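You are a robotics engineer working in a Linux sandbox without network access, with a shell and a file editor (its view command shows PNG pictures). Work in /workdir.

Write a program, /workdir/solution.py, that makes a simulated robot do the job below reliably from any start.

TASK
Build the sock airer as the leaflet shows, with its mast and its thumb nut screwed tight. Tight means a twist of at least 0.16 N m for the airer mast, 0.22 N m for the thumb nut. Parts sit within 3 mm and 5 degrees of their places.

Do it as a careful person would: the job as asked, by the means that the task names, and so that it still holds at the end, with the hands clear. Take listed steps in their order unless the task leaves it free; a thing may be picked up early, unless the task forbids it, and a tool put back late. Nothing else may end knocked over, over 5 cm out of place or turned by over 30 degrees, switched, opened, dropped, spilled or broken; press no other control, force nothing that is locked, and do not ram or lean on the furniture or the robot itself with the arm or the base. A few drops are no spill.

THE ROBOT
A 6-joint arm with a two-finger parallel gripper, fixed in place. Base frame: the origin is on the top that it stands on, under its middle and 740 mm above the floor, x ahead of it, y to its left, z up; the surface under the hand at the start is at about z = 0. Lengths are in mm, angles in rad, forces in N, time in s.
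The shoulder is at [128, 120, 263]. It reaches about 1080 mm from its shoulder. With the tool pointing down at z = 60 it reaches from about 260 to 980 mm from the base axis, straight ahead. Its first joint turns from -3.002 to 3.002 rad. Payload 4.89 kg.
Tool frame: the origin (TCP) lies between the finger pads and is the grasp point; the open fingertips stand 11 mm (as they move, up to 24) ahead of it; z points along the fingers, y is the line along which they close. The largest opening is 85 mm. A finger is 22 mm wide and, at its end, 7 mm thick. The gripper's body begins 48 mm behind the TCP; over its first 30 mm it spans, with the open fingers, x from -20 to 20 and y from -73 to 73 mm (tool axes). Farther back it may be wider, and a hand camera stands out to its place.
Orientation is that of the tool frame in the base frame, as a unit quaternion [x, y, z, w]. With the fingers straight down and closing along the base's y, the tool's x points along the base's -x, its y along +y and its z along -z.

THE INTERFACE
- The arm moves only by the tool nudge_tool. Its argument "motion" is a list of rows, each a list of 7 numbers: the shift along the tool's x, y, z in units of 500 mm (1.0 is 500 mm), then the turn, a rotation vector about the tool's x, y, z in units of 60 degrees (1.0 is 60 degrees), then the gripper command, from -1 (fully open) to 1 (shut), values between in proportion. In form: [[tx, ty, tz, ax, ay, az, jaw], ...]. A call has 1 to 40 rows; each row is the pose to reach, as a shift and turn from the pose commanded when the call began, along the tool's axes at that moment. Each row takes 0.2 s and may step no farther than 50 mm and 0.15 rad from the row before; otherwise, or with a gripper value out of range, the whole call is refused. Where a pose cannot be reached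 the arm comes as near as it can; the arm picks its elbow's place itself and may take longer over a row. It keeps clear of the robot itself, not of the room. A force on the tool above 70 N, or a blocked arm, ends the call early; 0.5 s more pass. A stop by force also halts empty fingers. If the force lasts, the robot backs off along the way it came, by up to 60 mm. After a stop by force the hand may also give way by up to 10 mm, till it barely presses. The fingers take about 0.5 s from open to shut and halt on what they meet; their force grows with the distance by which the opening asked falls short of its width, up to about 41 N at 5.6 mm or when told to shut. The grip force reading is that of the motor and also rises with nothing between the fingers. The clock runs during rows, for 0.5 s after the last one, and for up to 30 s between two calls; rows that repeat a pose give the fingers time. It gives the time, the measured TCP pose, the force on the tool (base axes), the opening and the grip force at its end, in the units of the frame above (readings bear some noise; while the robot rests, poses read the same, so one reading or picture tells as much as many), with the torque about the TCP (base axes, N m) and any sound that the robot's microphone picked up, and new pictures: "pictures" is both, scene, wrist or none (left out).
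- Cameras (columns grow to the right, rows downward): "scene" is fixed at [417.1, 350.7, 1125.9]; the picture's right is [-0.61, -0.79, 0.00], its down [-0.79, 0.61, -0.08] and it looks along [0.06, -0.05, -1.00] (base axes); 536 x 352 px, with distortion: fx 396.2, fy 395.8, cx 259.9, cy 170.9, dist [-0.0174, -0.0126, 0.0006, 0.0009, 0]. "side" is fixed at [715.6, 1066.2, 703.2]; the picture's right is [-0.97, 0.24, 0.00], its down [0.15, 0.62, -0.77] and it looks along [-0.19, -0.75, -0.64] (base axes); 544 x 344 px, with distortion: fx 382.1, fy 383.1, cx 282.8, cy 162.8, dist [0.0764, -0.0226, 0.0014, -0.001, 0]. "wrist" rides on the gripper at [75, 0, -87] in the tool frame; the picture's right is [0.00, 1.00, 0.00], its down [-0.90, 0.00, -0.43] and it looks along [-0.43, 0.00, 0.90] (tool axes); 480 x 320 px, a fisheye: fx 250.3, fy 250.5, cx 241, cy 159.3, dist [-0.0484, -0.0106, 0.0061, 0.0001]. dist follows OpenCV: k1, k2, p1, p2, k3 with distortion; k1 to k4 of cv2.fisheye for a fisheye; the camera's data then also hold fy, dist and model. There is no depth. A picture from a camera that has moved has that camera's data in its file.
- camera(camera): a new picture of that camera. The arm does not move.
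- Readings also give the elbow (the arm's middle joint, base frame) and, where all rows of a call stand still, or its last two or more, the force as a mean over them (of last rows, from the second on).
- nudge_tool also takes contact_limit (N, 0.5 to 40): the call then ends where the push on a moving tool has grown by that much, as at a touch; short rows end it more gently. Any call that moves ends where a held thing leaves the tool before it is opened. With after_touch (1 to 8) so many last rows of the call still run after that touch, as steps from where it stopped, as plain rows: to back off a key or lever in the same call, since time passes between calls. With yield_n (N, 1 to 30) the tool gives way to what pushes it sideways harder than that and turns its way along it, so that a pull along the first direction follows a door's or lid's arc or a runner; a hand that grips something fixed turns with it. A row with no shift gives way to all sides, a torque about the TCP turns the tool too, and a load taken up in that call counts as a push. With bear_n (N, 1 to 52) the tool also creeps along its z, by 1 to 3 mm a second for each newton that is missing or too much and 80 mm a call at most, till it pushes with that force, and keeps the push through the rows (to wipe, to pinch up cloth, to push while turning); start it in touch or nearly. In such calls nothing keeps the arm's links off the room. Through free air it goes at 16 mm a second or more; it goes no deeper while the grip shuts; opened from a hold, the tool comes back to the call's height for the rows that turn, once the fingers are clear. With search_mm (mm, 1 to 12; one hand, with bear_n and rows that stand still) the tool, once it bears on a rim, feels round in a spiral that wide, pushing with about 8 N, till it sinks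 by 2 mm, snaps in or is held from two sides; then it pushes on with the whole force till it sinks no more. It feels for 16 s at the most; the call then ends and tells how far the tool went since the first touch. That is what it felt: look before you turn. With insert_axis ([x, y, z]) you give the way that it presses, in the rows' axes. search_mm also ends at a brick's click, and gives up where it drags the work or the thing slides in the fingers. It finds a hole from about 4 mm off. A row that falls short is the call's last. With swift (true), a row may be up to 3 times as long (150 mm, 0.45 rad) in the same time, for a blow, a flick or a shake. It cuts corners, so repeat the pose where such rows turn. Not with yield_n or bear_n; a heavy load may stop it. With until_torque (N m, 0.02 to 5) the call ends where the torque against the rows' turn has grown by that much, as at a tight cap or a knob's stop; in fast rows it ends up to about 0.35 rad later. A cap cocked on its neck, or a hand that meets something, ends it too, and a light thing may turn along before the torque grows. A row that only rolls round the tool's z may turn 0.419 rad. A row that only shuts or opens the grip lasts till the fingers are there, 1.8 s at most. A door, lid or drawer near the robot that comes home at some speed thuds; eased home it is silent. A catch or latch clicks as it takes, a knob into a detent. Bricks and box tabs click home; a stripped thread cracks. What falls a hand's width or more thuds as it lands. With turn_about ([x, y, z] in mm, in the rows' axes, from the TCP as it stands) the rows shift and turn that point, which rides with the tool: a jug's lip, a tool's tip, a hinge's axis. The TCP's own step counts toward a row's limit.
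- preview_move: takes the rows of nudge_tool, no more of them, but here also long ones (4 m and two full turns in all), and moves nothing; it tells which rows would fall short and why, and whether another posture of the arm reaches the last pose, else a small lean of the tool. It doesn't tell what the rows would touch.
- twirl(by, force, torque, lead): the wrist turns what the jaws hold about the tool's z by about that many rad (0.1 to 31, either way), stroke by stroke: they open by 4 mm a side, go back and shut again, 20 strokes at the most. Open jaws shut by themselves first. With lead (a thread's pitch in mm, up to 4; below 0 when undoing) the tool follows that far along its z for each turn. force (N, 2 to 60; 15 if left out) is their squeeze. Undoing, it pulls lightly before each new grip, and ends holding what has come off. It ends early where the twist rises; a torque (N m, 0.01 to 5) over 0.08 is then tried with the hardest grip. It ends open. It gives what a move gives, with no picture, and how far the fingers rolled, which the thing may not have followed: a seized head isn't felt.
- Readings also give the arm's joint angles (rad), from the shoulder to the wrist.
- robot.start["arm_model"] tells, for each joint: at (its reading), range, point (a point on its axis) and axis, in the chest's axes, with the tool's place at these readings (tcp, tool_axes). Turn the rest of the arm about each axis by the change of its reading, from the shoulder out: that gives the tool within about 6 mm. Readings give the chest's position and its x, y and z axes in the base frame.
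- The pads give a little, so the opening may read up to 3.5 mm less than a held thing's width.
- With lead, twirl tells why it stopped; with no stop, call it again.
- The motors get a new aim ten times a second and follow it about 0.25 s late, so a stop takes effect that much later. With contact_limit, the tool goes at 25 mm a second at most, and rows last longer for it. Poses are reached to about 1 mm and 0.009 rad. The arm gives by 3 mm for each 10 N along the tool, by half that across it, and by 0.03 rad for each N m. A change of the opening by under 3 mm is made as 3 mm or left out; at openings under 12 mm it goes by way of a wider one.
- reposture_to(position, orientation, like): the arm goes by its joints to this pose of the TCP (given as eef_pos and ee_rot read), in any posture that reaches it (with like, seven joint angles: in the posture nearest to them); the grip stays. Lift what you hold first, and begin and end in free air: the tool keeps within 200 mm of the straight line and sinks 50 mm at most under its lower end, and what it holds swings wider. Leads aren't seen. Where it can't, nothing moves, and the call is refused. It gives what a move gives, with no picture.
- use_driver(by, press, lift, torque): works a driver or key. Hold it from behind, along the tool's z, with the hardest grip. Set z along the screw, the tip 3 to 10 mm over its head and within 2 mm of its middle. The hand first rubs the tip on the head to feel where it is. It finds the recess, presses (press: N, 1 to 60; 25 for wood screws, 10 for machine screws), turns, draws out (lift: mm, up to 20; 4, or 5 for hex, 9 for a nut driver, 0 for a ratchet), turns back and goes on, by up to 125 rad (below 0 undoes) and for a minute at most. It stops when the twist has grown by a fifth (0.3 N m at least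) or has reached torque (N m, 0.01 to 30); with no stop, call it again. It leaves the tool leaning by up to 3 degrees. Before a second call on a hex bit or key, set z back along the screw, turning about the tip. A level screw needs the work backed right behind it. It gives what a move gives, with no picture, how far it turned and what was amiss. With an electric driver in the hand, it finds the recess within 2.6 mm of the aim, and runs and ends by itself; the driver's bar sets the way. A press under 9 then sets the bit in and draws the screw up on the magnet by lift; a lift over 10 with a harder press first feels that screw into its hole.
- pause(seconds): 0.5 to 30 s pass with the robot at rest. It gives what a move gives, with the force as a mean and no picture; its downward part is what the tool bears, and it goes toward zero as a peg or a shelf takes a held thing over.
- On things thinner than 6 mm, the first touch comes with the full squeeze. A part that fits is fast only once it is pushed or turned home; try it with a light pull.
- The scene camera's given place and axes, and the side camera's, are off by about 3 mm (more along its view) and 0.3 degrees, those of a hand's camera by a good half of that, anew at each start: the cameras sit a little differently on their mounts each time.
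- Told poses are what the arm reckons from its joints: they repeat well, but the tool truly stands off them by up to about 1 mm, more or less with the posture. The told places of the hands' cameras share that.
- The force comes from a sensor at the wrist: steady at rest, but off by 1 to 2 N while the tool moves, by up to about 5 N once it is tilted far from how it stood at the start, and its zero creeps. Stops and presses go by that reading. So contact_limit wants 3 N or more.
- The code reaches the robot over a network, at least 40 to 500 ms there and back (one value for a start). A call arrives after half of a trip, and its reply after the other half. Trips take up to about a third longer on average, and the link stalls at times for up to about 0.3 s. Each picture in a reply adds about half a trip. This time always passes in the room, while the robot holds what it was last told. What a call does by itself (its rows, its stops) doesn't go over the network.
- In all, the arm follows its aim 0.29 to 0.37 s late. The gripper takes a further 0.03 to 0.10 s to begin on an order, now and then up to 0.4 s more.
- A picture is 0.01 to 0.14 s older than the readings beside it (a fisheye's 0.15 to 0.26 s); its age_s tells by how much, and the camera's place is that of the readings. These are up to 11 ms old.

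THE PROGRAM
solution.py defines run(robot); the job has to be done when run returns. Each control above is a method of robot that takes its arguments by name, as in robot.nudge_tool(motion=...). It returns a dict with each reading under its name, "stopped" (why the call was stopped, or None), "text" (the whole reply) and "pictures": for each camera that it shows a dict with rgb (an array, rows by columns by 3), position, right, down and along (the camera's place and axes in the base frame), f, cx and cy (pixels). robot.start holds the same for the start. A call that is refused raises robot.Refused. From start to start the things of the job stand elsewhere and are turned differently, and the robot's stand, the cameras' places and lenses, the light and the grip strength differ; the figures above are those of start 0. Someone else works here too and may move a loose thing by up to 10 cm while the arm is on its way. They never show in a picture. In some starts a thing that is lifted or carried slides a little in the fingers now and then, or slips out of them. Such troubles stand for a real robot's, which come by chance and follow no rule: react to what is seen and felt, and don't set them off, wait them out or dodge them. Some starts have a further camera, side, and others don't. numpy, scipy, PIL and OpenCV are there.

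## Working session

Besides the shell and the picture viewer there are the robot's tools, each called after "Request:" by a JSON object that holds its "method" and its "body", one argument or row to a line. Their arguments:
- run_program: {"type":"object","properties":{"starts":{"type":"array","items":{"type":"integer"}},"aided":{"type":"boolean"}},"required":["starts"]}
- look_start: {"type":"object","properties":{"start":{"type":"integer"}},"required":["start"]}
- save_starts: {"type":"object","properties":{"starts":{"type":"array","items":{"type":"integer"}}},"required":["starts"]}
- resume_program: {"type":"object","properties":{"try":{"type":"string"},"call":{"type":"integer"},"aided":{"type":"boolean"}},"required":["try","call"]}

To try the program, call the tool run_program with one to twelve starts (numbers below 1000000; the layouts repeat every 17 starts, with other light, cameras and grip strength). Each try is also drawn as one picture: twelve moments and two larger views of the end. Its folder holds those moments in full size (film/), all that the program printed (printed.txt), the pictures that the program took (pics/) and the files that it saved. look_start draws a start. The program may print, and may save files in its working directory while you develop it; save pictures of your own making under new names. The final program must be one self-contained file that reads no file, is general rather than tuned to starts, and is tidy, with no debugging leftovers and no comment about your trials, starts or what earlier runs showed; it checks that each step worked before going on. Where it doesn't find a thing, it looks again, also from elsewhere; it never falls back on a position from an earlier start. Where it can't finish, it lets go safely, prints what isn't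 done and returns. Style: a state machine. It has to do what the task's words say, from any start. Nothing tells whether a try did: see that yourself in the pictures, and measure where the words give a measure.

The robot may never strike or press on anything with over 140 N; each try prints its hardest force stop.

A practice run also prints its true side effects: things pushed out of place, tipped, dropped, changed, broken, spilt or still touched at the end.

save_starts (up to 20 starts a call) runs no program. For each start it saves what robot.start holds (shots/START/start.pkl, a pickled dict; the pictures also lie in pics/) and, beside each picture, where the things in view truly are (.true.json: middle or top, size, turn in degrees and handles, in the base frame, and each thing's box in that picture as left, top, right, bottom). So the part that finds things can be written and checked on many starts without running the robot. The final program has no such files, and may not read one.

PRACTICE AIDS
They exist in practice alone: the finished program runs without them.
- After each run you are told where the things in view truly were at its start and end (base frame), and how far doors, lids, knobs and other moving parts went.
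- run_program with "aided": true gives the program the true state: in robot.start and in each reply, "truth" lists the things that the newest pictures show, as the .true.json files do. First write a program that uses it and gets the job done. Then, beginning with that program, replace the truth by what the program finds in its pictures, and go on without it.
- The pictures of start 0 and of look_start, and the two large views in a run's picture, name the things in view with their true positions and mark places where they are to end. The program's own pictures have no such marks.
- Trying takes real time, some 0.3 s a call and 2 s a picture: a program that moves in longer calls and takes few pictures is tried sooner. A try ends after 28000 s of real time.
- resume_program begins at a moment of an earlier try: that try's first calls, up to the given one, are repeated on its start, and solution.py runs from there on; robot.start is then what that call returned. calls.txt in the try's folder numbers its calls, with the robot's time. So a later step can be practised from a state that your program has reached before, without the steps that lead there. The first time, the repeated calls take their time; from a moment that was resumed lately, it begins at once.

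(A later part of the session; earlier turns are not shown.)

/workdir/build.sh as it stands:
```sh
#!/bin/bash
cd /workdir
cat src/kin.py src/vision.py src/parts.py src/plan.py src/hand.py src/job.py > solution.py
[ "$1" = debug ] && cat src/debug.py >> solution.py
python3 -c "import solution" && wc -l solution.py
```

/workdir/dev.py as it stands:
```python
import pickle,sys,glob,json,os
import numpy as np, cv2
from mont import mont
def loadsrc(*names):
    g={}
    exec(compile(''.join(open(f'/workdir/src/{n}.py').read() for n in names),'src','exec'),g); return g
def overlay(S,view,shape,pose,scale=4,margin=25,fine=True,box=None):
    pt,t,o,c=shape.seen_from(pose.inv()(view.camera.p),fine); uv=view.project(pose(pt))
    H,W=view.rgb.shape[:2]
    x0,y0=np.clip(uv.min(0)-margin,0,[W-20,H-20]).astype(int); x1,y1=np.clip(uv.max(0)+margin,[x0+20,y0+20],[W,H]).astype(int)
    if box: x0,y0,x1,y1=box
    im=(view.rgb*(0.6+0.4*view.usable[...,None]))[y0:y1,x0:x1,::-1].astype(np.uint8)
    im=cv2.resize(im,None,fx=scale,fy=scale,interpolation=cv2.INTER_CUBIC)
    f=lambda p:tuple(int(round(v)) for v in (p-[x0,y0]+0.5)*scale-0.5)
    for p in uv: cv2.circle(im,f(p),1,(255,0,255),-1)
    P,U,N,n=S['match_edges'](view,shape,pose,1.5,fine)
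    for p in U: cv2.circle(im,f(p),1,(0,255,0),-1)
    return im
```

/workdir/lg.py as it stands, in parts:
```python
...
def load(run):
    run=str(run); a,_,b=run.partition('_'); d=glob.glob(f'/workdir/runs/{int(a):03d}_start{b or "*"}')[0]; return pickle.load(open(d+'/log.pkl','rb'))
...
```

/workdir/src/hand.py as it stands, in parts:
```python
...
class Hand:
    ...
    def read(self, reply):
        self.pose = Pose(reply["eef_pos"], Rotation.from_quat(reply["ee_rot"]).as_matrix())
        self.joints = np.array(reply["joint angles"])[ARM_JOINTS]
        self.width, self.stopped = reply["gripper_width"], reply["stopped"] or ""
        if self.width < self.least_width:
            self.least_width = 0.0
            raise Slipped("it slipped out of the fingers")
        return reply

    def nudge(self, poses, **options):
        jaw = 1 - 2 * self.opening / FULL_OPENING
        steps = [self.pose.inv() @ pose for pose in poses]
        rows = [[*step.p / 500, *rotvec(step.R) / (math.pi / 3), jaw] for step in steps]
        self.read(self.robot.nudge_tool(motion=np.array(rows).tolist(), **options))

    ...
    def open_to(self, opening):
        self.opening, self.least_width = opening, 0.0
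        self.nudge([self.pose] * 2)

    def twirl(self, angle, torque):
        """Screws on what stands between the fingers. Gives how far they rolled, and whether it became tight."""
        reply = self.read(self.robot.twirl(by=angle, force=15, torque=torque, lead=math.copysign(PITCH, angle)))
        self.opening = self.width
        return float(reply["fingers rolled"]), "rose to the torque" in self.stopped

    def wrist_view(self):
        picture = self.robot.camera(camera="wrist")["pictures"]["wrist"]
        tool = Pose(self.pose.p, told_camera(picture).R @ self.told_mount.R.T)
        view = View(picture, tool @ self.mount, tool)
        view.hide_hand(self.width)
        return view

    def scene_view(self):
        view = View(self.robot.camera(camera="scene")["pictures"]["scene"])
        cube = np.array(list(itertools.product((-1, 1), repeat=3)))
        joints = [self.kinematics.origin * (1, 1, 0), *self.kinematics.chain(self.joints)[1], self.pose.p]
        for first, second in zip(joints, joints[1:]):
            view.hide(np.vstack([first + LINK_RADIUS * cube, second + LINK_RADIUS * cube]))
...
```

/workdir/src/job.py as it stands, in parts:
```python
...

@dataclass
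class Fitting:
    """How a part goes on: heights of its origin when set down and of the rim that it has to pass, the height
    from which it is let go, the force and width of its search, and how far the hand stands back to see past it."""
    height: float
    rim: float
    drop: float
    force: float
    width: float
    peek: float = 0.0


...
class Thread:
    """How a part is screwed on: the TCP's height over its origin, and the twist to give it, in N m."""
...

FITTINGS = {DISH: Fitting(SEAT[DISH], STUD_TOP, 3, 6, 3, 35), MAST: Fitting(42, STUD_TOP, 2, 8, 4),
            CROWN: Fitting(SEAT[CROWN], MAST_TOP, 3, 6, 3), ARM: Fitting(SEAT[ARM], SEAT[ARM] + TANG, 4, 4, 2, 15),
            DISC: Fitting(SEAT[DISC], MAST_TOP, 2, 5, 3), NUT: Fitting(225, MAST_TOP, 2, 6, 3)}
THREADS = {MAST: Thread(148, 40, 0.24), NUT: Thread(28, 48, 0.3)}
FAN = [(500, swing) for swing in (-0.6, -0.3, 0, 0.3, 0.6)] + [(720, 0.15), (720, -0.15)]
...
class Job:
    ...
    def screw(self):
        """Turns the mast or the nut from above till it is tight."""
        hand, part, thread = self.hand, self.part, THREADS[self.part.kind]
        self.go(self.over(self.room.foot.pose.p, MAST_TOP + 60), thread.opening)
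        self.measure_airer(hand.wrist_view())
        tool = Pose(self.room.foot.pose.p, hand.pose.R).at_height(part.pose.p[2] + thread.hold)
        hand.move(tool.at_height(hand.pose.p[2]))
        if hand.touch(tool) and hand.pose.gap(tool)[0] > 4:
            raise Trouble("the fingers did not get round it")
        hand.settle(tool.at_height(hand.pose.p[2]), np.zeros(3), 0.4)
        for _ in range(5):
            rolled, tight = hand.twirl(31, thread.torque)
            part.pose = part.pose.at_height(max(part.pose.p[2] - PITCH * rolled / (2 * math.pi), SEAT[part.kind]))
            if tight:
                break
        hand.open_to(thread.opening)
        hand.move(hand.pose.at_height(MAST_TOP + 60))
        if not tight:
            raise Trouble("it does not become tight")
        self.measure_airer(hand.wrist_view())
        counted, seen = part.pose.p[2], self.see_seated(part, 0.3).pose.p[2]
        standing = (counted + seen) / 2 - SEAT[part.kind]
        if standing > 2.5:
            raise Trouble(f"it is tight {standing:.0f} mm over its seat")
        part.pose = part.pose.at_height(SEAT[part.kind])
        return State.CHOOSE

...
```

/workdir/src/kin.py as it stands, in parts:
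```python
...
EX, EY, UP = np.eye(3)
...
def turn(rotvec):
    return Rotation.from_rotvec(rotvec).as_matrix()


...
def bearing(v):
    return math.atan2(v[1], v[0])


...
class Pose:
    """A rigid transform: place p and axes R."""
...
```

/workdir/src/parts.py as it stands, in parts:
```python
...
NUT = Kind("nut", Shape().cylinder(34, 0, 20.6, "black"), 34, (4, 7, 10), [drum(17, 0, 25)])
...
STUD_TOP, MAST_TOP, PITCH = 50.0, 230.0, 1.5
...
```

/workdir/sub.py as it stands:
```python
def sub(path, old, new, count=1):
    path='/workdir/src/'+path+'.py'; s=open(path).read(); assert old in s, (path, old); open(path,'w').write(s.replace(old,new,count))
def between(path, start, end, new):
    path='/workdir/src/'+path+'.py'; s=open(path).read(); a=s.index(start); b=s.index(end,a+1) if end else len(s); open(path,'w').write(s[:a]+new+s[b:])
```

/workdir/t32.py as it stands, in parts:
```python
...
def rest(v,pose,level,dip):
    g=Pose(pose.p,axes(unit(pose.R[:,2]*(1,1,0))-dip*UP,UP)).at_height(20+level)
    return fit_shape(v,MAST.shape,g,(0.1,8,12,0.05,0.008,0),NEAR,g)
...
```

```bash
cd /workdir && for d in runs/058* runs/059* runs/06*; do echo == $d; cat $d/printed.txt | cut -c1-220 | head -20; done; ls runs/057_start137
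```

```text
== runs/058_start137
] / contact_force: [0.0, -0.5, 0.3] / mean force: [-0.21, -0.28, 0.27] / torque: [0.09, -0.03, 0.02] / gripper_width: 38.4 / gripper_force: 0.1 / joint angles: [-1.265, 0.452, 0.0, 1.703, 2.14, 1.555, -0.047] / elbow: [1
grip 25.9 43.9 0.03 -0.047
0.0:0.000 0.4:0.020 1.2:0.010 1.7:0.020 2.2:0.000 2.7:-0.010 3.1:0.000 3.6:0.010 3.9:0.010 4.2:0.150 4.7:0.340 
== runs/059_start137
.796, 0.001, -0.007] / contact_force: [-1.0, -0.8, 0.5] / mean force: [-1.11, -0.8, 0.68] / torque: [0.12, -0.16, -0.01] / gripper_width: 0.0 / gripper_force: 35.1 / joint angles: [-1.255, 0.356, 0.0, 1.6, 1.943, 1.578, 
grip 0.0 35.5 -0.01 0.047
0.5:0.000 1.1:0.000 1.5:0.000 2.0:0.000 2.5:0.000 3.0:0.000 3.5:0.000 4.0:0.000 4.6:0.000 5.0:0.010 5.6:0.020 6.0:0.020 6.5:0.010 7.0:0.010 
== runs/060_start137
[{'name': 'airer mast', 'centre': [374.0, -539.0, 134.0], 'size': [40.0, 40.0, 194.0], 'yaw': 135.0, 'tilt': 0, 'foot_top_z': [37.0, 231.0]}]
-1 0.06 turned -8.3 T -0.080 None
1 0.06 turned -0.5 T 0.000 None
1 0.1 turned 4.4 T -0.070 stopped in row 15: the torque grew by the amount asked; the commanded 
1 0.14 turned 4.4 T -0.030 stopped in row 3: the torque grew by the amount asked; the commanded p
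1 0.18 turned 4.7 T -0.120 stopped in row 3: the torque grew by the amount asked; the commanded p
1 0.22 turned 5.0 T -0.100 stopped in row 4: the torque grew by the amount asked; the commanded p
== runs/061_start137
zero 0.02 gripped -0.01
1 0.25 turned 4.3 T -0.060 stopped in row 14: False
-1 0.1 turned 4.3 T -0.020 stopped in row 3:  False
-1 0.15 turned 4.1 T 0.070 stopped in row 3:  False
-1 0.2 turned 3.8 T 0.030 stopped in row 4:  False
-1 0.3 turned -3.9 T -0.030 None False
-1 0.1 turned -11.6 T -0.050 None False
1 0.25 turned -3.9 T 0.020 None False
== runs/062_start1735
], [0.0, 1.0, 0.0], [0.0, 0.0, 1.0]] / fingers rolled: 8.011 / strokes: 7 / stopped: the twist at the wrist rose to the torque asked for
zero 0.01 gripped -0.01 25.6
1 0.1 turned 2.3 T 0.040 stopped in row 8: 
-1 0.1 turned 2.1 T 0.000 stopped in row 3: 
-1 0.15 turned 2.1 T -0.030 stopped in row 3: 
-1 0.2 turned 2.1 T -0.010 stopped in row 3: 
-1 0.3 turned -5.8 T -0.040 None
calls.txt
film
film.png
pics
printed.txt
solution.py
```

```bash
cd /workdir && cat > x_tight2.py <<'E'
import numpy as np
from scipy.spatial.transform import Rotation
def run(robot):
    def yaw(o):
        R=Rotation.from_quat(o['ee_rot']).as_matrix(); return np.degrees(np.arctan2(R[1,0],R[0,0]))
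    print(robot.start['text'][-110:].replace('\n',' / '))
    z=robot.pause(seconds=.5)['torque'][2]
    o=robot.nudge_tool(motion=[[0,0,0,0,0,0,1]]*2); y0=yaw(o); print('zero',z,'gripped',o['torque'][2],o['gripper_width'])
    s=''
    for i in range(45):
        o=robot.nudge_tool(motion=[[0,0,0,0,0,.005/(np.pi/3),1]]*2)
        s+='%.1f:%.2f '%((y0-yaw(o)+180)%360-180,o['torque'][2]-z)
        if 'sound' in o['text'] or 'crack' in o['text'] or o['stopped']: s+='['+o['text'][-80:].replace('\n',' / ')+'] '
    print(s)
    robot.nudge_tool(motion=[[0,0,0,0,0,0,-.2]]*3)
E
cp x_tight2.py solution.py
```

```text
(no output)
```

Request:
{"method": "resume_program", "body": {
  "try": "057_start137",
  "call": 64
}}

```text
start 137: the program ran to its end; ended at 278 s after 48 calls; force stops 0; side effects: none; picture: runs/063_start137/film.png
truly, at the start (base frame, mm): airer foot middle [375.0, -539.0, 25.0], turned 80.0 degrees; drip dish middle [134.0, -429.0, 11.0], turned 65.0 degrees; slotted crown middle [215.0, -232.0, 12.0], turned 44.0 degrees; airer arm middle [416.0, -223.0, 34.0], turned 0.0 degrees; airer arm middle [416.0, -265.0, 34.0], turned 0.0 degrees; airer arm middle [416.0, -307.0, 34.0], turned 0.0 degrees; airer arm middle [416.0, -743.0, 34.0], turned 0.0 degrees; airer arm middle [416.0, -785.0, 34.0], turned 0.0 degrees; airer arm middle [416.0, -827.0, 34.0], turned 0.0 degrees; locking disc middle [233.0, -797.0, 12.0], turned 64.0 degrees; airer mast middle [91.0, -688.0, 15.0], turned -94.0 degrees; thumb nut middle [206.0, -566.0, 13.0], turned -15.0 degrees; sock airer leaflet middle [611.0, -476.0, 133.0], turned -87.0 degrees
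truly, at the end (base frame, mm): airer foot middle [374.0, -539.0, 25.0], turned 80.0 degrees; drip dish middle [375.0, -539.0, 25.0], turned 64.0 degrees; slotted crown middle [215.0, -232.0, 12.0], turned 44.0 degrees; airer arm middle [416.0, -223.0, 34.0], turned 0.0 degrees; airer arm middle [416.0, -265.0, 34.0], turned 0.0 degrees; airer arm middle [416.0, -307.0, 34.0], turned 0.0 degrees; airer arm middle [416.0, -743.0, 34.0], turned 0.0 degrees; airer arm middle [416.0, -785.0, 34.0], turned 0.0 degrees; airer arm middle [416.0, -827.0, 34.0], turned 0.0 degrees; locking disc middle [233.0, -797.0, 12.0], turned 64.0 degrees; airer mast middle [374.0, -539.0, 134.0], turned 131.0 degrees; thumb nut middle [206.0, -566.0, 13.0], turned -15.0 degrees; sock airer leaflet middle [611.0, -476.0, 133.0], turned -87.0 degrees
[0.0, 0.0, 1.0]] / fingers rolled: 6.423 / strokes: 5 / stopped: the twist at the wrist rose to the torque asked for
zero 0.02 gripped 0.01 25.9
0.0:0.03 0.0:0.01 0.4:0.03 0.9:0.02 0.9:0.04 1.4:0.03 1.8:0.04 1.8:0.02 2.4:0.03 2.4:0.02 2.8:0.02 3.3:0.02 3.3:0.01 3.7:0.01 4.2:0.00 4.2:0.00 4.4:0.21 4.4:0.18 4.8:0.35 4.9:0.35 5.3:0.34 5.3:0.29 5.8:0.32 6.2:0.31 6.3:0.32 6.8:0.30 6.8:0.30 7.3:0.27 8.0:0.22 8.0:0.18 8.1:0.23 8.8:0.25 8.8:0.22 9.3:0.26 9.3:0.21 10.0:0.26 10.0:0.22 10.0:0.20 10.6:0.24 10.6:0.19 11.1:0.33 11.1:0.29 11.6:0.32 12.0:0.36 12.0:0.30
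```

```bash
cd /workdir && grep -n "^EX\|^UP\|EZ\|^class Pose" -A0 src/*.py | head; sed -n '/^class Pose/,/^def /p' src/kin.py | head -50; cat sub.py; grep -n "^MAST\b\|^MAST =\|^NUT =" -A6 src/parts.py | head -40
```

```text
src/kin.py:20:EX, EY, UP = np.eye(3)
--
src/kin.py:70:class Pose:
class Pose:
    """A rigid transform: place p and axes R."""

    def __init__(self, p=(0.0, 0.0, 0.0), R=np.eye(3)):
        self.p, self.R = np.array(p, float), np.array(R, float)

    def __matmul__(self, other):
        return Pose(self.p + self.R @ other.p, self.R @ other.R)

    def __call__(self, points):
        return np.asarray(points, float) @ self.R.T + self.p

    def inv(self):
        return Pose(-self.R.T @ self.p, self.R.T)

    def shifted(self, by):
        return Pose(self.p + by, self.R)

    def at_height(self, z):
        return Pose((self.p[0], self.p[1], z), self.R)

    def toward(self, other, t):
        return Pose(self.p + t * (other.p - self.p), self.R @ turn(t * rotvec(self.R.T @ other.R)))

    def gap(self, other):
        """Distance and angle to another pose."""
        return np.linalg.norm(other.p - self.p), np.linalg.norm(rotvec(self.R.T @ other.R))


class Kinematics:
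    """Closed-form model of the arm, elbow up, in the posture family that it starts in."""

    def __init__(self, start):
        model = start["arm_model"]
        point = np.array(model["point"])[ARM_JOINTS]
        side = np.array(model["axis"][1])
        self.range = np.array(model["range"])[ARM_JOINTS]
        self.origin = np.array(start["chest position"]) + point[0]
        flat = point - np.outer(point @ side, side)
        self.upper, self.fore = np.linalg.norm(np.diff(flat[1:4], axis=0), axis=1)
        self.offset = (point[5] - point[0]) @ side
        self.wrist = math.sqrt(np.sum((flat[5] - flat[4]) ** 2) - ((point[5] - point[4]) @ model["axis"][6]) ** 2)
        self.tool = (np.array(model["tcp"]) - point[4]) @ model["axis"][6]

    def chain(self, q):
        """The tool's pose, and the shoulder, elbow and three wrist points."""
        out, side = heading(q[0]), heading(q[0] + math.pi / 2)
        elbow = self.origin + self.upper * (math.sin(q[1]) * out + math.cos(q[1]) * UP)
        wrist1 = elbow + self.fore * (math.sin(q[1] + q[2]) * out + math.cos(q[1] + q[2]) * UP)
        pitch = q[1] + q[2] - q[3]
def sub(path, old, new, count=1):
    path='/workdir/src/'+path+'.py'; s=open(path).read(); assert old in s, (path, old); open(path,'w').write(s.replace(old,new,count))
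def between(path, start, end, new):
    path='/workdir/src/'+path+'.py'; s=open(path).read(); a=s.index(start); b=s.index(end,a+1) if end else len(s); open(path,'w').write(s[:a]+new+s[b:])
67:MAST = Kind("mast", Shape().cylinder(40, 0, 6, "black").cylinder(27.5, 6, 40, "black").cylinder(18, 40, 130, "metal")
68-            .cylinder(26, 130, 135, "metal").cylinder(10, 135, 179, "metal").cylinder(8, 179, 193, "metal"), 18)
69-CROWN = Kind("crown", crown_shape(), 58, (4, 10, 13))
70-ARM = Kind("arm", arm_shape(), 8, solids=[Solid((-6, -4, -9), (112, 4, 32))])
71-DISC = Kind("disc", Shape().cylinder(54.7, 0, 8, "yellow", CREASE).cylinder(11.2, 0, 8, "yellow", HOLE), 54, (2, 3.5))
72:NUT = Kind("nut", Shape().cylinder(34, 0, 20.6, "black"), 34, (4, 7, 10), [drum(17, 0, 25)])
73-BAR_MIDDLE = np.array([53, 0, 24.75])
74-ON_CLIPS = Pose((-53, 0, CLIP_DROP))
75-ON_SIDES = [Pose(4 * UP, turn(side * math.pi / 2 * EX)) @ Pose(-BAR_MIDDLE) for side in (-1, 1)]
76-ON_BACK = Pose((-53, 0, ARM.height), turn(math.pi * EX))
77-ARM.points = np.vstack([ARM.points, [(x, 0, -CLIP_DROP) for x in (40, 70, 100)]])
78-
```

```bash
cd /workdir && cat > p33.py <<'E'
from sub import *
sub('hand', '''        self.width, self.stopped = reply["gripper_width"], reply["stopped"] or ""
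''', '''        self.width, self.stopped = reply["gripper_width"], reply["stopped"] or ""
        self.twist = -self.pose.R[:, 2] @ reply["torque"]
''')
sub('hand', '''Gives how far they rolled, and whether it became tight."""''', '''Gives how far they rolled, and whether it came to a stop."""''')
sub('hand', '''    def wrist_view(self):''', '''    def tighten(self, torque):
        """Grips hard and turns on in small steps, feeling the twist at rest. Tells whether it reached a torque."""
        zero, self.opening = self.twist, 0.0
        self.nudge([self.pose] * 2)
        for _ in range(60):
            self.nudge([self.pose @ Pose(R=turn(0.005 * UP))] * 2)
            if self.twist - zero >= torque:
                return True
        return False

    def wrist_view(self):''')
sub('job', '''        for _ in range(5):
            rolled, tight = hand.twirl(31, thread.torque)
''', '''        for _ in range(6):
            rolled, home = hand.twirl(31, thread.torque)
''')
sub('job', '''            if tight:
                break
        hand.open_to(thread.opening)''', '''            tight = home and hand.tighten(thread.torque)
            if tight:
                break
        hand.open_to(thread.opening)''')
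sub('job', 'Thread(148, 40, 0.24), NUT: Thread(28, 48, 0.3)', 'Thread(148, 40, 0.23), NUT: Thread(28, 48, 0.3)')
E
python3 p33.py
cat > e7.py <<'E'
# full run; logs the tightening, then opens, grips again and tries to undo in static steps (up to the task's tight value + a bit)
def _go():
    hand = job.hand; inner = hand.tighten
    def yaw(): return math.degrees(bearing(hand.pose.R[:, 0]))
    def trace(n0, y0, zero):
        return ' '.join('%.2f' % (o['torque'][2] - zero) for n, name, kw, o, tail in spy.trace[n0:])
    def tighten(torque):
        n0, y0, zero = len(spy.trace), yaw(), hand.twist
        ok = inner(torque)
        print(job.part.kind.name, 'TIGHTEN', ok, 'turn %.1f' % ((y0 - yaw() + 180) % 360 - 180), 'grip', spy.last['gripper_force'], 'w', hand.width, '|', trace(n0, y0, zero)[-60:])
        if not ok: return ok
        hand.open_to(THREADS[job.part.kind].opening)
        zero = hand.twist; hand.opening = 0.0; hand.nudge([hand.pose] * 2); n0, y0 = len(spy.trace), yaw()
        for _ in range(14):
            hand.nudge([hand.pose @ Pose(R=turn(-0.004 * UP))] * 2)
        print('   UNDO turn %.1f' % ((y0 - yaw() + 180) % 360 - 180), '|', trace(n0, y0, zero))
        hand.open_to(THREADS[job.part.kind].opening)
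        n0, y0, zero = len(spy.trace), yaw(), hand.twist
        ok = inner(torque)
        print('   AGAIN', ok, 'turn %.1f' % ((y0 - yaw() + 180) % 360 - 180), '|', trace(n0, y0, zero)[-40:])
        return ok
    hand.tighten = tighten
    job.run()
_go()
E
echo e7.py > inject.txt; ./build.sh debug
```

```text
2071 solution.py
```

Request:
{"method": "run_program", "body": {
  "starts": [137,143,144,145]
}}

```text
start 137: the program ran to its end; ended at 1033 s after 442 calls; force stops 0; side effects: none; picture: runs/064_start137/film.png
truly, at the start (base frame, mm): airer foot middle [375.0, -539.0, 25.0], turned 80.0 degrees; drip dish middle [134.0, -429.0, 11.0], turned 65.0 degrees; slotted crown middle [215.0, -232.0, 12.0], turned 44.0 degrees; airer arm middle [416.0, -223.0, 34.0], turned 0.0 degrees; airer arm middle [416.0, -265.0, 34.0], turned 0.0 degrees; airer arm middle [416.0, -307.0, 34.0], turned 0.0 degrees; airer arm middle [416.0, -743.0, 34.0], turned 0.0 degrees; airer arm middle [416.0, -785.0, 34.0], turned 0.0 degrees; airer arm middle [416.0, -827.0, 34.0], turned 0.0 degrees; locking disc middle [233.0, -797.0, 12.0], turned 64.0 degrees; airer mast middle [91.0, -688.0, 15.0], turned -94.0 degrees; thumb nut middle [206.0, -566.0, 13.0], turned -15.0 degrees; sock airer leaflet middle [611.0, -476.0, 133.0], turned -87.0 degrees
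truly, at the end (base frame, mm): airer foot middle [374.0, -539.0, 25.0], turned 80.0 degrees; drip dish middle [375.0, -540.0, 25.0], turned 62.0 degrees; slotted crown middle [375.0, -539.0, 183.0], turned 30.0 degrees; airer arm middle [438.0, -503.0, 189.0], turned 29.0 degrees; airer arm middle [374.0, -611.0, 189.0], turned -91.0 degrees; airer arm middle [437.0, -576.0, 189.0], turned -31.0 degrees; airer arm middle [313.0, -502.0, 189.0], turned 149.0 degrees; airer arm middle [376.0, -467.0, 189.0], turned 89.0 degrees; airer arm middle [312.0, -574.0, 189.0], turned -151.0 degrees; locking disc middle [375.0, -540.0, 213.0], turned 40.0 degrees; airer mast middle [374.0, -539.0, 133.0], turned 79.0 degrees; thumb nut middle [374.0, -539.0, 230.0], turned -43.0 degrees; sock airer leaflet middle [611.0, -476.0, 133.0], turned -87.0 degrees
mast TIGHTEN True turn 5.3 grip 43.7 w 25.7 | 02 -0.00 0.02 0.01 0.03 -0.01 0.02 0.03 -0.02 0.21 0.19 0.24
   UNDO turn -3.4 | 0.01 -0.23 -0.25 -0.20 -0.29 -0.26 -0.24 -0.04 -0.04 -0.05 -0.05 -0.04 -0.03 -0.04
   AGAIN True turn 0.3 | 0.01 0.22 0.19 0.26
grasp, arm: it slipped out of the fingers
set_aside, arm: it slipped out of the fingers
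look, nut: it has moved
nut TIGHTEN True turn 0.2 grip 43.8 w 33.6 | -0.01 -0.01 0.22 0.22 0.48
   UNDO turn -2.9 | 0.04 -0.21 -0.18 -0.14 -0.24 -0.02 -0.00 -0.02 -0.02 -0.02 -0.01 0.04 -0.02 -0.01
   AGAIN True turn 0.1 | 0.02 0.25 0.24 0.48
calls 442 views 88 real 1202 s

start 143: the program ran to its end; ended at 988 s after 366 calls; force stops 0; side effects: none; picture: runs/064_start143/film.png
truly, at the start (base frame, mm): airer foot middle [492.0, 301.0, 25.0], turned -106.0 degrees; drip dish middle [598.0, 512.0, 11.0], turned -90.0 degrees; slotted crown middle [933.0, 536.0, 12.0], turned -97.0 degrees; airer arm middle [844.0, 397.0, 34.0], turned -45.0 degrees; airer arm middle [814.0, 367.0, 34.0], turned -45.0 degrees; airer arm middle [784.0, 337.0, 34.0], turned -45.0 degrees; airer arm middle [476.0, 29.0, 34.0], turned -45.0 degrees; airer arm middle [446.0, -1.0, 34.0], turned -45.0 degrees; airer arm middle [416.0, -30.0, 34.0], turned -45.0 degrees; locking disc middle [646.0, 225.0, 4.0], turned -166.0 degrees; airer mast middle [375.0, -131.0, 15.0], turned -160.0 degrees; thumb nut middle [366.0, 184.0, 21.0], turned -141.0 degrees; wool rinse flask cap middle [476.0, -295.0, 177.0], turned -133.0 degrees; sock airer leaflet middle [780.0, 70.0, 133.0], turned -134.0 degrees; wool rinse flask middle [476.0, -295.0, 93.0], turned -133.0 degrees
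truly, at the end (base frame, mm): airer foot middle [492.0, 301.0, 25.0], turned -106.0 degrees; drip dish middle [492.0, 301.0, 25.0], turned -90.0 degrees; slotted crown middle [492.0, 301.0, 184.0], turned -4.0 degrees; airer arm middle [522.0, 235.0, 190.0], turned -65.0 degrees; airer arm middle [533.0, 360.0, 189.0], turned 55.0 degrees; airer arm middle [564.0, 294.0, 189.0], turned -5.0 degrees; airer arm middle [420.0, 307.0, 189.0], turned 175.0 degrees; airer arm middle [451.0, 241.0, 189.0], turned -125.0 degrees; airer arm middle [461.0, 366.0, 189.0], turned 115.0 degrees; locking disc middle [492.0, 301.0, 213.0], turned 163.0 degrees; airer mast middle [492.0, 301.0, 134.0], turned 128.0 degrees; thumb nut middle [492.0, 301.0, 230.0], turned 180.0 degrees; sock airer leaflet middle [780.0, 70.0, 133.0], turned -134.0 degrees
mast TIGHTEN True turn 3.0 grip 42.5 w 26.1 |  0.04 0.03 0.04 0.04 0.05 0.05 0.04 0.04 0.05 0.04 0.18 0.30
   UNDO turn -2.9 | -0.01 -0.26 -0.24 -0.25 -0.04 -0.05 -0.03 -0.02 -0.04 -0.04 -0.04 -0.04 -0.02 -0.02
   AGAIN True turn 2.9 |  0.03 0.04 0.04 0.02 0.04 0.04 0.17 0.28
grasp, arm: it slipped out of the fingers
nut TIGHTEN True turn 2.6 grip 43.0 w 33.7 |  0.04 0.05 0.04 0.02 0.04 0.04 0.04 0.01 0.06 0.24 0.23 0.49
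   UNDO turn -2.9 | -0.00 -0.22 -0.18 -0.24 -0.21 -0.00 0.02 -0.05 -0.05 -0.04 -0.01 0.02 -0.04 -0.02
   AGAIN True turn 2.7 | -0.00 0.01 0.02 0.02 0.16 0.14 0.25 0.47
calls 366 views 71 real 1127 s

start 144: the program ran to its end; ended at 893 s after 369 calls; force stops 0; side effects: none; picture: runs/064_start144/film.png
truly, at the start (base frame, mm): airer foot middle [497.0, 90.0, 25.0], turned -44.0 degrees; drip dish middle [462.0, 559.0, 11.0], turned 64.0 degrees; slotted crown middle [657.0, 166.0, 12.0], turned -116.0 degrees; airer arm middle [773.0, 326.0, 34.0], turned -45.0 degrees; airer arm middle [743.0, 296.0, 34.0], turned -45.0 degrees; airer arm middle [714.0, 266.0, 34.0], turned -45.0 degrees; airer arm middle [405.0, -42.0, 34.0], turned -45.0 degrees; airer arm middle [375.0, -71.0, 34.0], turned -45.0 degrees; airer arm middle [346.0, -101.0, 34.0], turned -45.0 degrees; locking disc middle [580.0, 300.0, 4.0], turned 84.0 degrees; airer mast middle [377.0, 107.0, 15.0], turned -115.0 degrees; thumb nut middle [294.0, 183.0, 13.0], turned 98.0 degrees
truly, at the end (base frame, mm): airer foot middle [497.0, 90.0, 25.0], turned -44.0 degrees; drip dish middle [497.0, 89.0, 25.0], turned 64.0 degrees; slotted crown middle [497.0, 89.0, 183.0], turned -95.0 degrees; airer arm middle [491.0, 17.0, 189.0], turned -95.0 degrees; airer arm middle [504.0, 161.0, 189.0], turned 85.0 degrees; airer arm middle [556.0, 48.0, 189.0], turned -35.0 degrees; airer arm middle [432.0, 59.0, 189.0], turned -155.0 degrees; airer arm middle [563.0, 119.0, 189.0], turned 25.0 degrees; airer arm middle [438.0, 131.0, 189.0], turned 145.0 degrees; locking disc middle [497.0, 89.0, 213.0], turned 57.0 degrees; airer mast middle [497.0, 90.0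, 133.0], turned 20.0 degrees; thumb nut middle [497.0, 90.0, 230.0], turned 62.0 degrees; sock airer leaflet middle [669.0, -64.0, 133.0], turned -135.0 degrees
mast TIGHTEN True turn 2.9 grip 39.8 w 25.5 |  0.04 0.04 0.04 0.04 0.03 0.04 0.05 0.04 0.02 0.18 0.19 0.27
   UNDO turn -3.2 | -0.01 -0.24 -0.27 -0.23 -0.30 -0.25 -0.02 -0.00 -0.03 -0.04 -0.03 -0.04 -0.02 -0.03
   AGAIN True turn 2.9 |  0.02 0.02 0.04 0.02 0.03 0.18 0.17 0.28
nut TIGHTEN True turn 4.5 grip 39.6 w 33.6 |  0.03 0.03 0.02 0.02 0.02 0.03 0.01 0.02 0.06 0.05 0.20 0.38
   UNDO turn -3.4 | 0.01 -0.21 -0.26 -0.21 -0.26 -0.22 -0.24 -0.28 -0.23 -0.26 -0.29 -0.22 -0.26 -0.01
   AGAIN True turn 2.8 |  0.04 0.03 0.04 0.04 0.03 0.17 0.25 0.31
calls 369 views 65 real 1102 s

start 145: the program ran to its end; ended at 1021 s after 384 calls; force stops 0; side effects: none; picture: runs/064_start145/film.png
truly, at the start (base frame, mm): airer foot middle [485.0, -277.0, 25.0], turned -137.0 degrees; drip dish middle [718.0, -127.0, 11.0], turned -38.0 degrees; slotted crown middle [909.0, -249.0, 12.0], turned 109.0 degrees; airer arm middle [827.0, -366.0, 34.0], turned -90.0 degrees; airer arm middle [785.0, -366.0, 34.0], turned -90.0 degrees; airer arm middle [743.0, -366.0, 34.0], turned -90.0 degrees; airer arm middle [307.0, -366.0, 34.0], turned -90.0 degrees; airer arm middle [265.0, -366.0, 34.0], turned -90.0 degrees; airer arm middle [223.0, -366.0, 34.0], turned -90.0 degrees; locking disc middle [515.0, -97.0, 4.0], turned 12.0 degrees; airer mast middle [102.0, -254.0, 16.0], turned 16.0 degrees; thumb nut middle [177.0, -361.0, 15.0], turned -1.0 degrees
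truly, at the end (base frame, mm): airer foot middle [485.0, -277.0, 25.0], turned -137.0 degrees; drip dish middle [484.0, -277.0, 25.0], turned -38.0 degrees; slotted crown middle [485.0, -277.0, 183.0], turned 103.0 degrees; airer arm middle [538.0, -228.0, 189.0], turned 43.0 degrees; airer arm middle [431.0, -325.0, 189.0], turned -138.0 degrees; airer arm middle [416.0, -255.0, 189.0], turned 162.0 degrees; airer arm middle [469.0, -206.0, 189.0], turned 103.0 degrees; airer arm middle [500.0, -347.0, 189.0], turned -77.0 degrees; airer arm middle [554.0, -299.0, 189.0], turned -18.0 degrees; locking disc middle [485.0, -277.0, 213.0], turned -18.0 degrees; airer mast middle [485.0, -277.0, 133.0], turned 148.0 degrees; thumb nut middle [485.0, -277.0, 230.0], turned -42.0 degrees; sock airer leaflet middle [515.0, -544.0, 133.0], turned -178.0 degrees
aim, mast: it slipped out of the fingers
insert, mast: the arm fell short
insert, mast: the arm fell short
insert, mast: the arm fell short
mast TIGHTEN True turn 0.1 grip 23.6 w 25.5 | -0.00 -0.00 0.24
   UNDO turn -3.1 | -0.20 -0.17 -0.20 -0.21 -0.20 -0.21 -0.22 -0.23 -0.22 -0.23 -0.24 -0.21 -0.19 -0.25
   AGAIN True turn 0.8 | 0.01 0.22 0.21 0.24
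nut TIGHTEN True turn 3.5 grip 23.6 w 33.6 |  0.03 0.02 0.03 0.03 0.02 0.02 0.02 0.02 0.03 0.23 0.22 0.31
   UNDO turn -2.8 | 0.02 -0.22 -0.16 -0.25 -0.24 -0.28 -0.23 -0.25 -0.20 -0.27 -0.20 -0.17 -0.27 -0.20
   AGAIN True turn 0.7 | -0.01 0.23 0.19 0.25 0.38
calls 384 views 84 real 1167 s
```

```bash
cd /workdir && grep -n "sound\|crack" runs/064_*/log.txt | cut -c1-200 | head; grep -n "mast" runs/064_start145/log.txt | grep -v "fit mast" | cut -c1-150 | head -60
```

```text
16:    mast [  -3. -292.   20.]
65:LOOK mast call 45 t 86
72:GRASP mast call 47 t 94
78:AIM mast call 54 t 108
82:RECOVER mast call 55 t 110
83:SEEK mast call 57 t 112
105:LOOK mast call 78 t 136
110:GRASP mast call 80 t 140
116:AIM mast call 87 t 156
124:INSERT mast call 89 t 163
127:RECOVER mast call 91 t 168
128:AIM mast call 92 t 170
136:INSERT mast call 94 t 174
139:RECOVER mast call 96 t 179
140:AIM mast call 97 t 180
146:INSERT mast call 99 t 184
149:RECOVER mast call 101 t 189
150:SET_ASIDE mast call 102 t 190
152:CHOOSE mast call 107 t 203
153:LOOK mast call 107 t 203
157:GRASP mast call 109 t 206
162:AIM mast call 115 t 213
170:INSERT mast call 118 t 223
173:RELEASE mast call 121 t 229
174:CHECK mast call 123 t 231
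177:SCREW mast call 124 t 232
186:CHOOSE mast call 160 t 405
```

```bash
cd /workdir && awk '/^AIM mast/{c++} c>=1' runs/064_start145/log.txt | grep -v "      fit" | cut -c1-210 | head -90; cat tr.py
```

```text
AIM mast call 54 t 108
  TROUBLE Slipped('it slipped out of the fingers')
    #55 nudge_tool [112.5, -317.5, 169.9] F [-0.2, 0.5, -0.1] w 0.0 | stopped in row 6: the held thing left the tool; the commanded pose is now t // heard: thud 
    grip [14.72  8.5  62.  ] [-0.87 -0.5   0.  ] seat [ 484.61 -277.51   42.  ]
RECOVER mast call 55 t 110
SEEK mast call 57 t 112
    view 21 scene_view call 58 tcp [ 112.4 -317.1  250.4]
    view 22 wrist_view call 60 tcp [ 267.2 -455.4  319.6]
    view 23 scene_view call 61 tcp [ 267.2 -455.4  319.6]
    view 24 wrist_view call 63 tcp [ 393.  -373.4  320.3]
    view 25 wrist_view call 65 tcp [ 488.3 -257.7  320.1]
    view 26 wrist_view call 67 tcp [ 544.9 -119.8  319.9]
    view 27 wrist_view call 69 tcp [558.8  29.  319.7]
    view 28 scene_view call 70 tcp [558.8  29.  319.7]
    view 29 wrist_view call 72 tcp [ 724.9 -276.3  320.5]
    view 30 wrist_view call 74 tcp [ 614.4 -459.3  319.4]
    view 31 wrist_view call 76 tcp [ 150.  -270.4  152.2]
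    view 32 wrist_view call 78 tcp [ 187.4 -265.5  150.4]
LOOK mast call 78 t 136
    view 33 wrist_view call 80 tcp [ 166.  -262.8  151.2]
GRASP mast call 80 t 140
    view 34 wrist_view call 84 tcp [ 117.  -265.4   37. ]
    grip [14.5   8.37 92.95] [-0.85 -0.49 -0.17] open 28 cost 4.1 w 17.9 aside False rough False
AIM mast call 87 t 156
    view 35 wrist_view call 89 tcp [ 484.1 -259.3  165.9]
    grip [14.63  8.59 92.34] [-0.85 -0.49 -0.17] seat [ 484.81 -276.99   42.  ]
INSERT mast call 89 t 163
  TROUBLE OutOfReach('the arm fell short')
    over seat 45.5 miss [-0.05 -0.86]
RECOVER mast call 91 t 168
AIM mast call 92 t 170
    view 36 wrist_view call 94 tcp [ 484.3 -259.7  167.6]
    grip [14.75  8.78 92.37] [-0.85 -0.49 -0.17] seat [ 485.11 -276.71   42.  ]
INSERT mast call 94 t 174
  TROUBLE OutOfReach('the arm fell short')
    over seat 38.5 miss [-0.28 -0.09]
RECOVER mast call 96 t 179
AIM mast call 97 t 180
    view 37 wrist_view call 99 tcp [ 484.8 -259.7  167.4]
    grip [14.92  8.8  92.4 ] [-0.85 -0.49 -0.17] seat [ 485.38 -277.26   42.  ]
INSERT mast call 99 t 184
  TROUBLE OutOfReach('the arm fell short')
    over seat 38.6 miss [0.18 0.04]
RECOVER mast call 101 t 189
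SET_ASIDE mast call 102 t 190
    #105 nudge_tool [774.2, -12.9, 30.8] F [-3.4, 1.4, -1.1] w 17.9 | stopped in row 15: the force on the tool changed by as much as was asked; t 
CHOOSE mast call 107 t 203
LOOK mast call 107 t 203
    view 38 wrist_view call 109 tcp [766.4   5.5 103.3]
GRASP mast call 109 t 206
    view 39 wrist_view call 112 tcp [762.6 -23.1  33.2]
    grip [13.16  0.   79.79] [-0.94  0.   -0.34] open 36 cost 0.2 w 17.7 aside False rough False
AIM mast call 115 t 213
    view 40 wrist_view call 118 tcp [ 494.7 -268.6  154.5]
    grip [12.94  0.15 79.51] [-0.94  0.   -0.34] seat [ 484.75 -276.99   42.  ]
INSERT mast call 118 t 223
    #121 nudge_tool [494.4, -268.0, 120.8] F [-6.9, 3.6, -0.8] w 17.7 | stopped in row 4: the force on the tool changed by as much as was asked; th 
    over seat -0.7 miss [-0.08 -0.65]
RELEASE mast call 121 t 229
CHECK mast call 123 t 231
    view 41 wrist_view call 124 tcp [ 527.1 -235.   137.7]
SCREW mast call 124 t 232
    view 42 wrist_view call 126 tcp [ 484.7 -276.7  289.7]
    view 43 wrist_view call 159 tcp [ 483.7 -277.6  290.2]
    view 44 wrist_view call 160 tcp [ 483.7 -277.6  290.2]
    #131 twirl [484.9, -277.5, 186.7] F [0.3, 0.2, 0.3] w 38.4 |  // mean force: [0.1, 0.12, 0.16] / fingers rolled: 16.755 / strokes: 6 
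    #132 twirl [484.5, -277.2, 184.3] F [-0.1, 0.1, 0.0] w 38.9 | the twist at the wrist rose to the torque asked for // mean force: [-0.1, 0.2, -0.02] / fingers rolled: 10.001 / strokes: 6 
CHOOSE mast call 160 t 405
LOOK crown call 160 t 405
    view 45 wrist_view call 162 tcp [ 910.  -247.9  103.6]
GRASP crown call 162 t 409
    view 46 wrist_view call 165 tcp [ 908.5 -248.    27.1]
    grip [ 0.   0.  23.4] [ 0.  0. -1.] open 78 cost 0.0 w 57.5 aside False rough False
AIM crown call 168 t 418
    view 47 wrist_view call 170 tcp [ 485.1 -276.5  278. ]
    grip [-0.25  0.09 23.77] [ 0. -0. -1.] seat [ 485.01 -277.38  171.  ]
INSERT crown call 170 t 424
    #173 nudge_tool [485.1, -277.5, 240.1] F [0.0, -0.1, -0.7] w 57.5 | stopped in row 5: the force on the tool changed by as much as was asked; th 
    #174 nudge_tool [483.6, -276.7, 195.9] F [0.9, 1.2, 0.3] w 57.5 | stopped in row 3: it sank and bears again, or is held from two sides; the c // mean force: [-0.55, 0.92, 2.79] / the tool went since the fir
    over seat 1.1 miss [-1.21  0.21]
RELEASE crown call 174 t 445
CHECK crown call 176 t 448
    view 48 wrist_view call 177 tcp [ 483.3 -276.6  246.1]
CHOOSE crown call 177 t 448
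LOOK arm call 177 t 448
    view 49 wrist_view call 179 tcp [ 306.9 -338.5  145.7]
GRASP arm call 179 t 452
    view 50 wrist_view call 182 tcp [ 307.5 -338.1   70.5]
    grip [25.   0.  43.5] [ 0.  0. -1.] open 26 cost 1.5 w 8.1 aside False rough False
AIM arm call 185 t 459
from lg import *
L,T=load(sys.argv[1])
for t in T[int(sys.argv[2])-1:int(sys.argv[3])]:
    o=t[3]
    if t[1]!='camera': print(t[0],t[1][:5],{k:v for k,v in t[2].items() if k!='insert_axis'} or '',o.get('time'),o.get('eef_pos'),'F',o.get('contact_force'),'T',o.get('torque'),o.get('gripper_width'),(o.get('stopped') or '')[:60],t[4][:90])
```

```bash
cd /workdir && python3 tr.py 64_145 87 101 | cut -c1-260; python3 - <<'E'
from lg import *
L,T=load('64_145')
for n in (90,91,95,96,100,101): print(n, T[n-1][4])
E
```

```text
87 nudge  185.7 [134.6, -287.5, 103.2] F [-0.7, 0.8, -1.6] T [-0.07, -0.1, -0.02] 17.9  
88 nudge  192.9 [484.1, -259.3, 165.9] F [-2.3, 0.8, -1.3] T [-0.11, -0.29, 0.17] 17.9  
90 nudge  197.5 [485.1, -260.2, 179.6] F [-4.2, 3.8, -1.1] T [-0.04, -0.14, 0.61] 17.9  out of reach, approached as far as the arm can: row 15 (row 15: the arm would meet the rob
91 nudge  198.7 [485.1, -260.3, 179.8] F [-4.3, 3.6, -1.1] T [-0.03, -0.15, 0.62] 17.9  out of reach, approached as far as the arm can: row 1 (row 1: the arm would meet the robot
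92 nudge  200.3 [484.9, -260.3, 259.2] F [-4.3, 3.8, -1.7] T [-0.13, -0.15, 0.6] 17.9  
93 nudge  203.5 [484.3, -259.7, 167.6] F [-2.2, 1.1, -1.2] T [-0.14, -0.28, 0.16] 17.9  mean force: [-2.48, 1.29, -1.79]
95 nudge  208.1 [484.8, -259.7, 172.6] F [-4.6, 3.5, -0.8] T [0.0, -0.16, 0.66] 17.9  out of reach, approached as far as the arm can: row 15 (row 15: the arm would meet the rob
96 nudge  209.3 [484.8, -259.7, 172.9] F [-4.3, 3.5, -1.0] T [-0.02, -0.15, 0.61] 17.9  out of reach, approached as far as the arm can: row 1 (row 1: the arm would meet the robot
97 nudge  210.8 [485.1, -260.1, 253.0] F [-4.3, 3.3, -2.1] T [-0.15, -0.15, 0.6] 17.9  
98 nudge  214.0 [484.8, -259.7, 167.4] F [-2.0, 1.0, -1.3] T [-0.13, -0.24, 0.15] 17.9  mean force: [-2.02, 1.28, -1.88]
100 nudge  218.5 [485.0, -259.8, 173.2] F [-4.5, 3.6, -0.9] T [-0.02, -0.15, 0.63] 17.9  out of reach, approached as far as the arm can: row 15 (row 15: the arm would meet the rob
101 nudge  219.7 [484.9, -259.8, 173.0] F [-4.7, 3.5, -0.9] T [-0.02, -0.15, 0.67] 17.9  out of reach, approached as far as the arm can: row 1 (row 1: the arm would meet the robot
90 out of reach, approached as far as the arm can: row 15 (row 15: the arm would meet the robot's body; short by 20.0 mm and 0.0 rad)
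91 out of reach, approached as far as the arm can: row 1 (row 1: the arm would meet the robot's body; short by 20.0 mm and 0.0 rad)
95 out of reach, approached as far as the arm can: row 15 (row 15: the arm would meet the robot's body; short by 14.0 mm and 0.0 rad)
96 out of reach, approached as far as the arm can: row 1 (row 1: the arm would meet the robot's body; short by 13.0 mm and 0.0 rad)
100 out of reach, approached as far as the arm can: row 15 (row 15: the arm would meet the robot's body; short by 14.0 mm and 0.0 rad)
101 out of reach, approached as far as the arm can: row 1 (row 1: the arm would meet the robot's body; short by 14.0 mm and 0.0 rad)
```

```bash
cd /workdir && cat > p34.py <<'E'
from sub import *
between('hand', '    def twirl(', '    def wrist_view(', '''    def twirl(self, angle, torque):
        """Screws on what stands between the fingers. Gives how far they rolled, and whether they came to a stop."""
        reply = self.read(self.robot.twirl(by=angle, force=15, torque=torque, lead=math.copysign(PITCH, angle)))
        self.opening = self.width
        return float(reply["fingers rolled"]), bool(self.stopped)

    def tighten(self, torque):
        """Grips hard and turns on in small steps, up to a torque. Gives the greatest twist that it felt at rest."""
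        zero, greatest, self.opening = self.twist, 0.0, 0.0
        self.nudge([self.pose] * 2)
        for _ in range(60):
            self.nudge([self.pose @ Pose(R=turn(0.005 * UP))] * 2)
            greatest = max(greatest, self.twist - zero)
            if greatest >= torque:
                break
        return greatest

''')
between('job', '@dataclass\nclass Thread', 'FITTINGS =', '''@dataclass
class Thread:
    """How a part is screwed on: the TCP's height over its origin, the fingers' opening, the twist to aim at
    and the least twist to accept, in N m."""
    hold: float
    opening: float
    torque: float
    least: float


''')
sub('job', 'Thread(148, 40, 0.23), NUT: Thread(28, 48, 0.3)', 'Thread(148, 40, 0.23, 0.19), NUT: Thread(28, 48, 0.3, 0.25)')
sub('job', 'tight = home and hand.tighten(thread.torque)', 'tight = home and hand.tighten(thread.torque) >= thread.least')
sub('job', '"""Turns the mast or the nut from above till it is tight."""', '"""Runs the mast or the nut down its thread from above, tightens it, and sees that it is on its seat."""')
E
python3 p34.py
cat > e7.py <<'E'
# full run; logs the tightening; for the nut, goes on turning to find where the grip slips or the thread strips
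def _go():
    hand = job.hand; inner = hand.tighten
    def yaw(): return math.degrees(bearing(hand.pose.R[:, 0]))
    def trace(n0, zero):
        return ' '.join('%.2f' % (o['torque'][2] - zero) + ('!' + tail if 'heard' in tail else '') for n, name, kw, o, tail in spy.trace[n0:])
    def tighten(torque):
        n0, y0, zero = len(spy.trace), yaw(), hand.twist
        got = inner(torque)
        print(job.part.kind.name, 'TIGHTEN %.2f' % got, 'turn %.1f' % ((y0 - yaw() + 180) % 360 - 180), 'grip', spy.last['gripper_force'], '|', trace(n0, zero)[-40:])
        if job.part.kind is NUT:
            n0, y0 = len(spy.trace), yaw()
            for _ in range(25): hand.nudge([hand.pose @ Pose(R=turn(0.005 * UP))] * 2)
            print('   ON turn %.1f' % ((y0 - yaw() + 180) % 360 - 180), '|', trace(n0, zero))
        return got
    hand.tighten = tighten
    job.run()
_go()
E
./build.sh debug
```

```text
2074 solution.py
```

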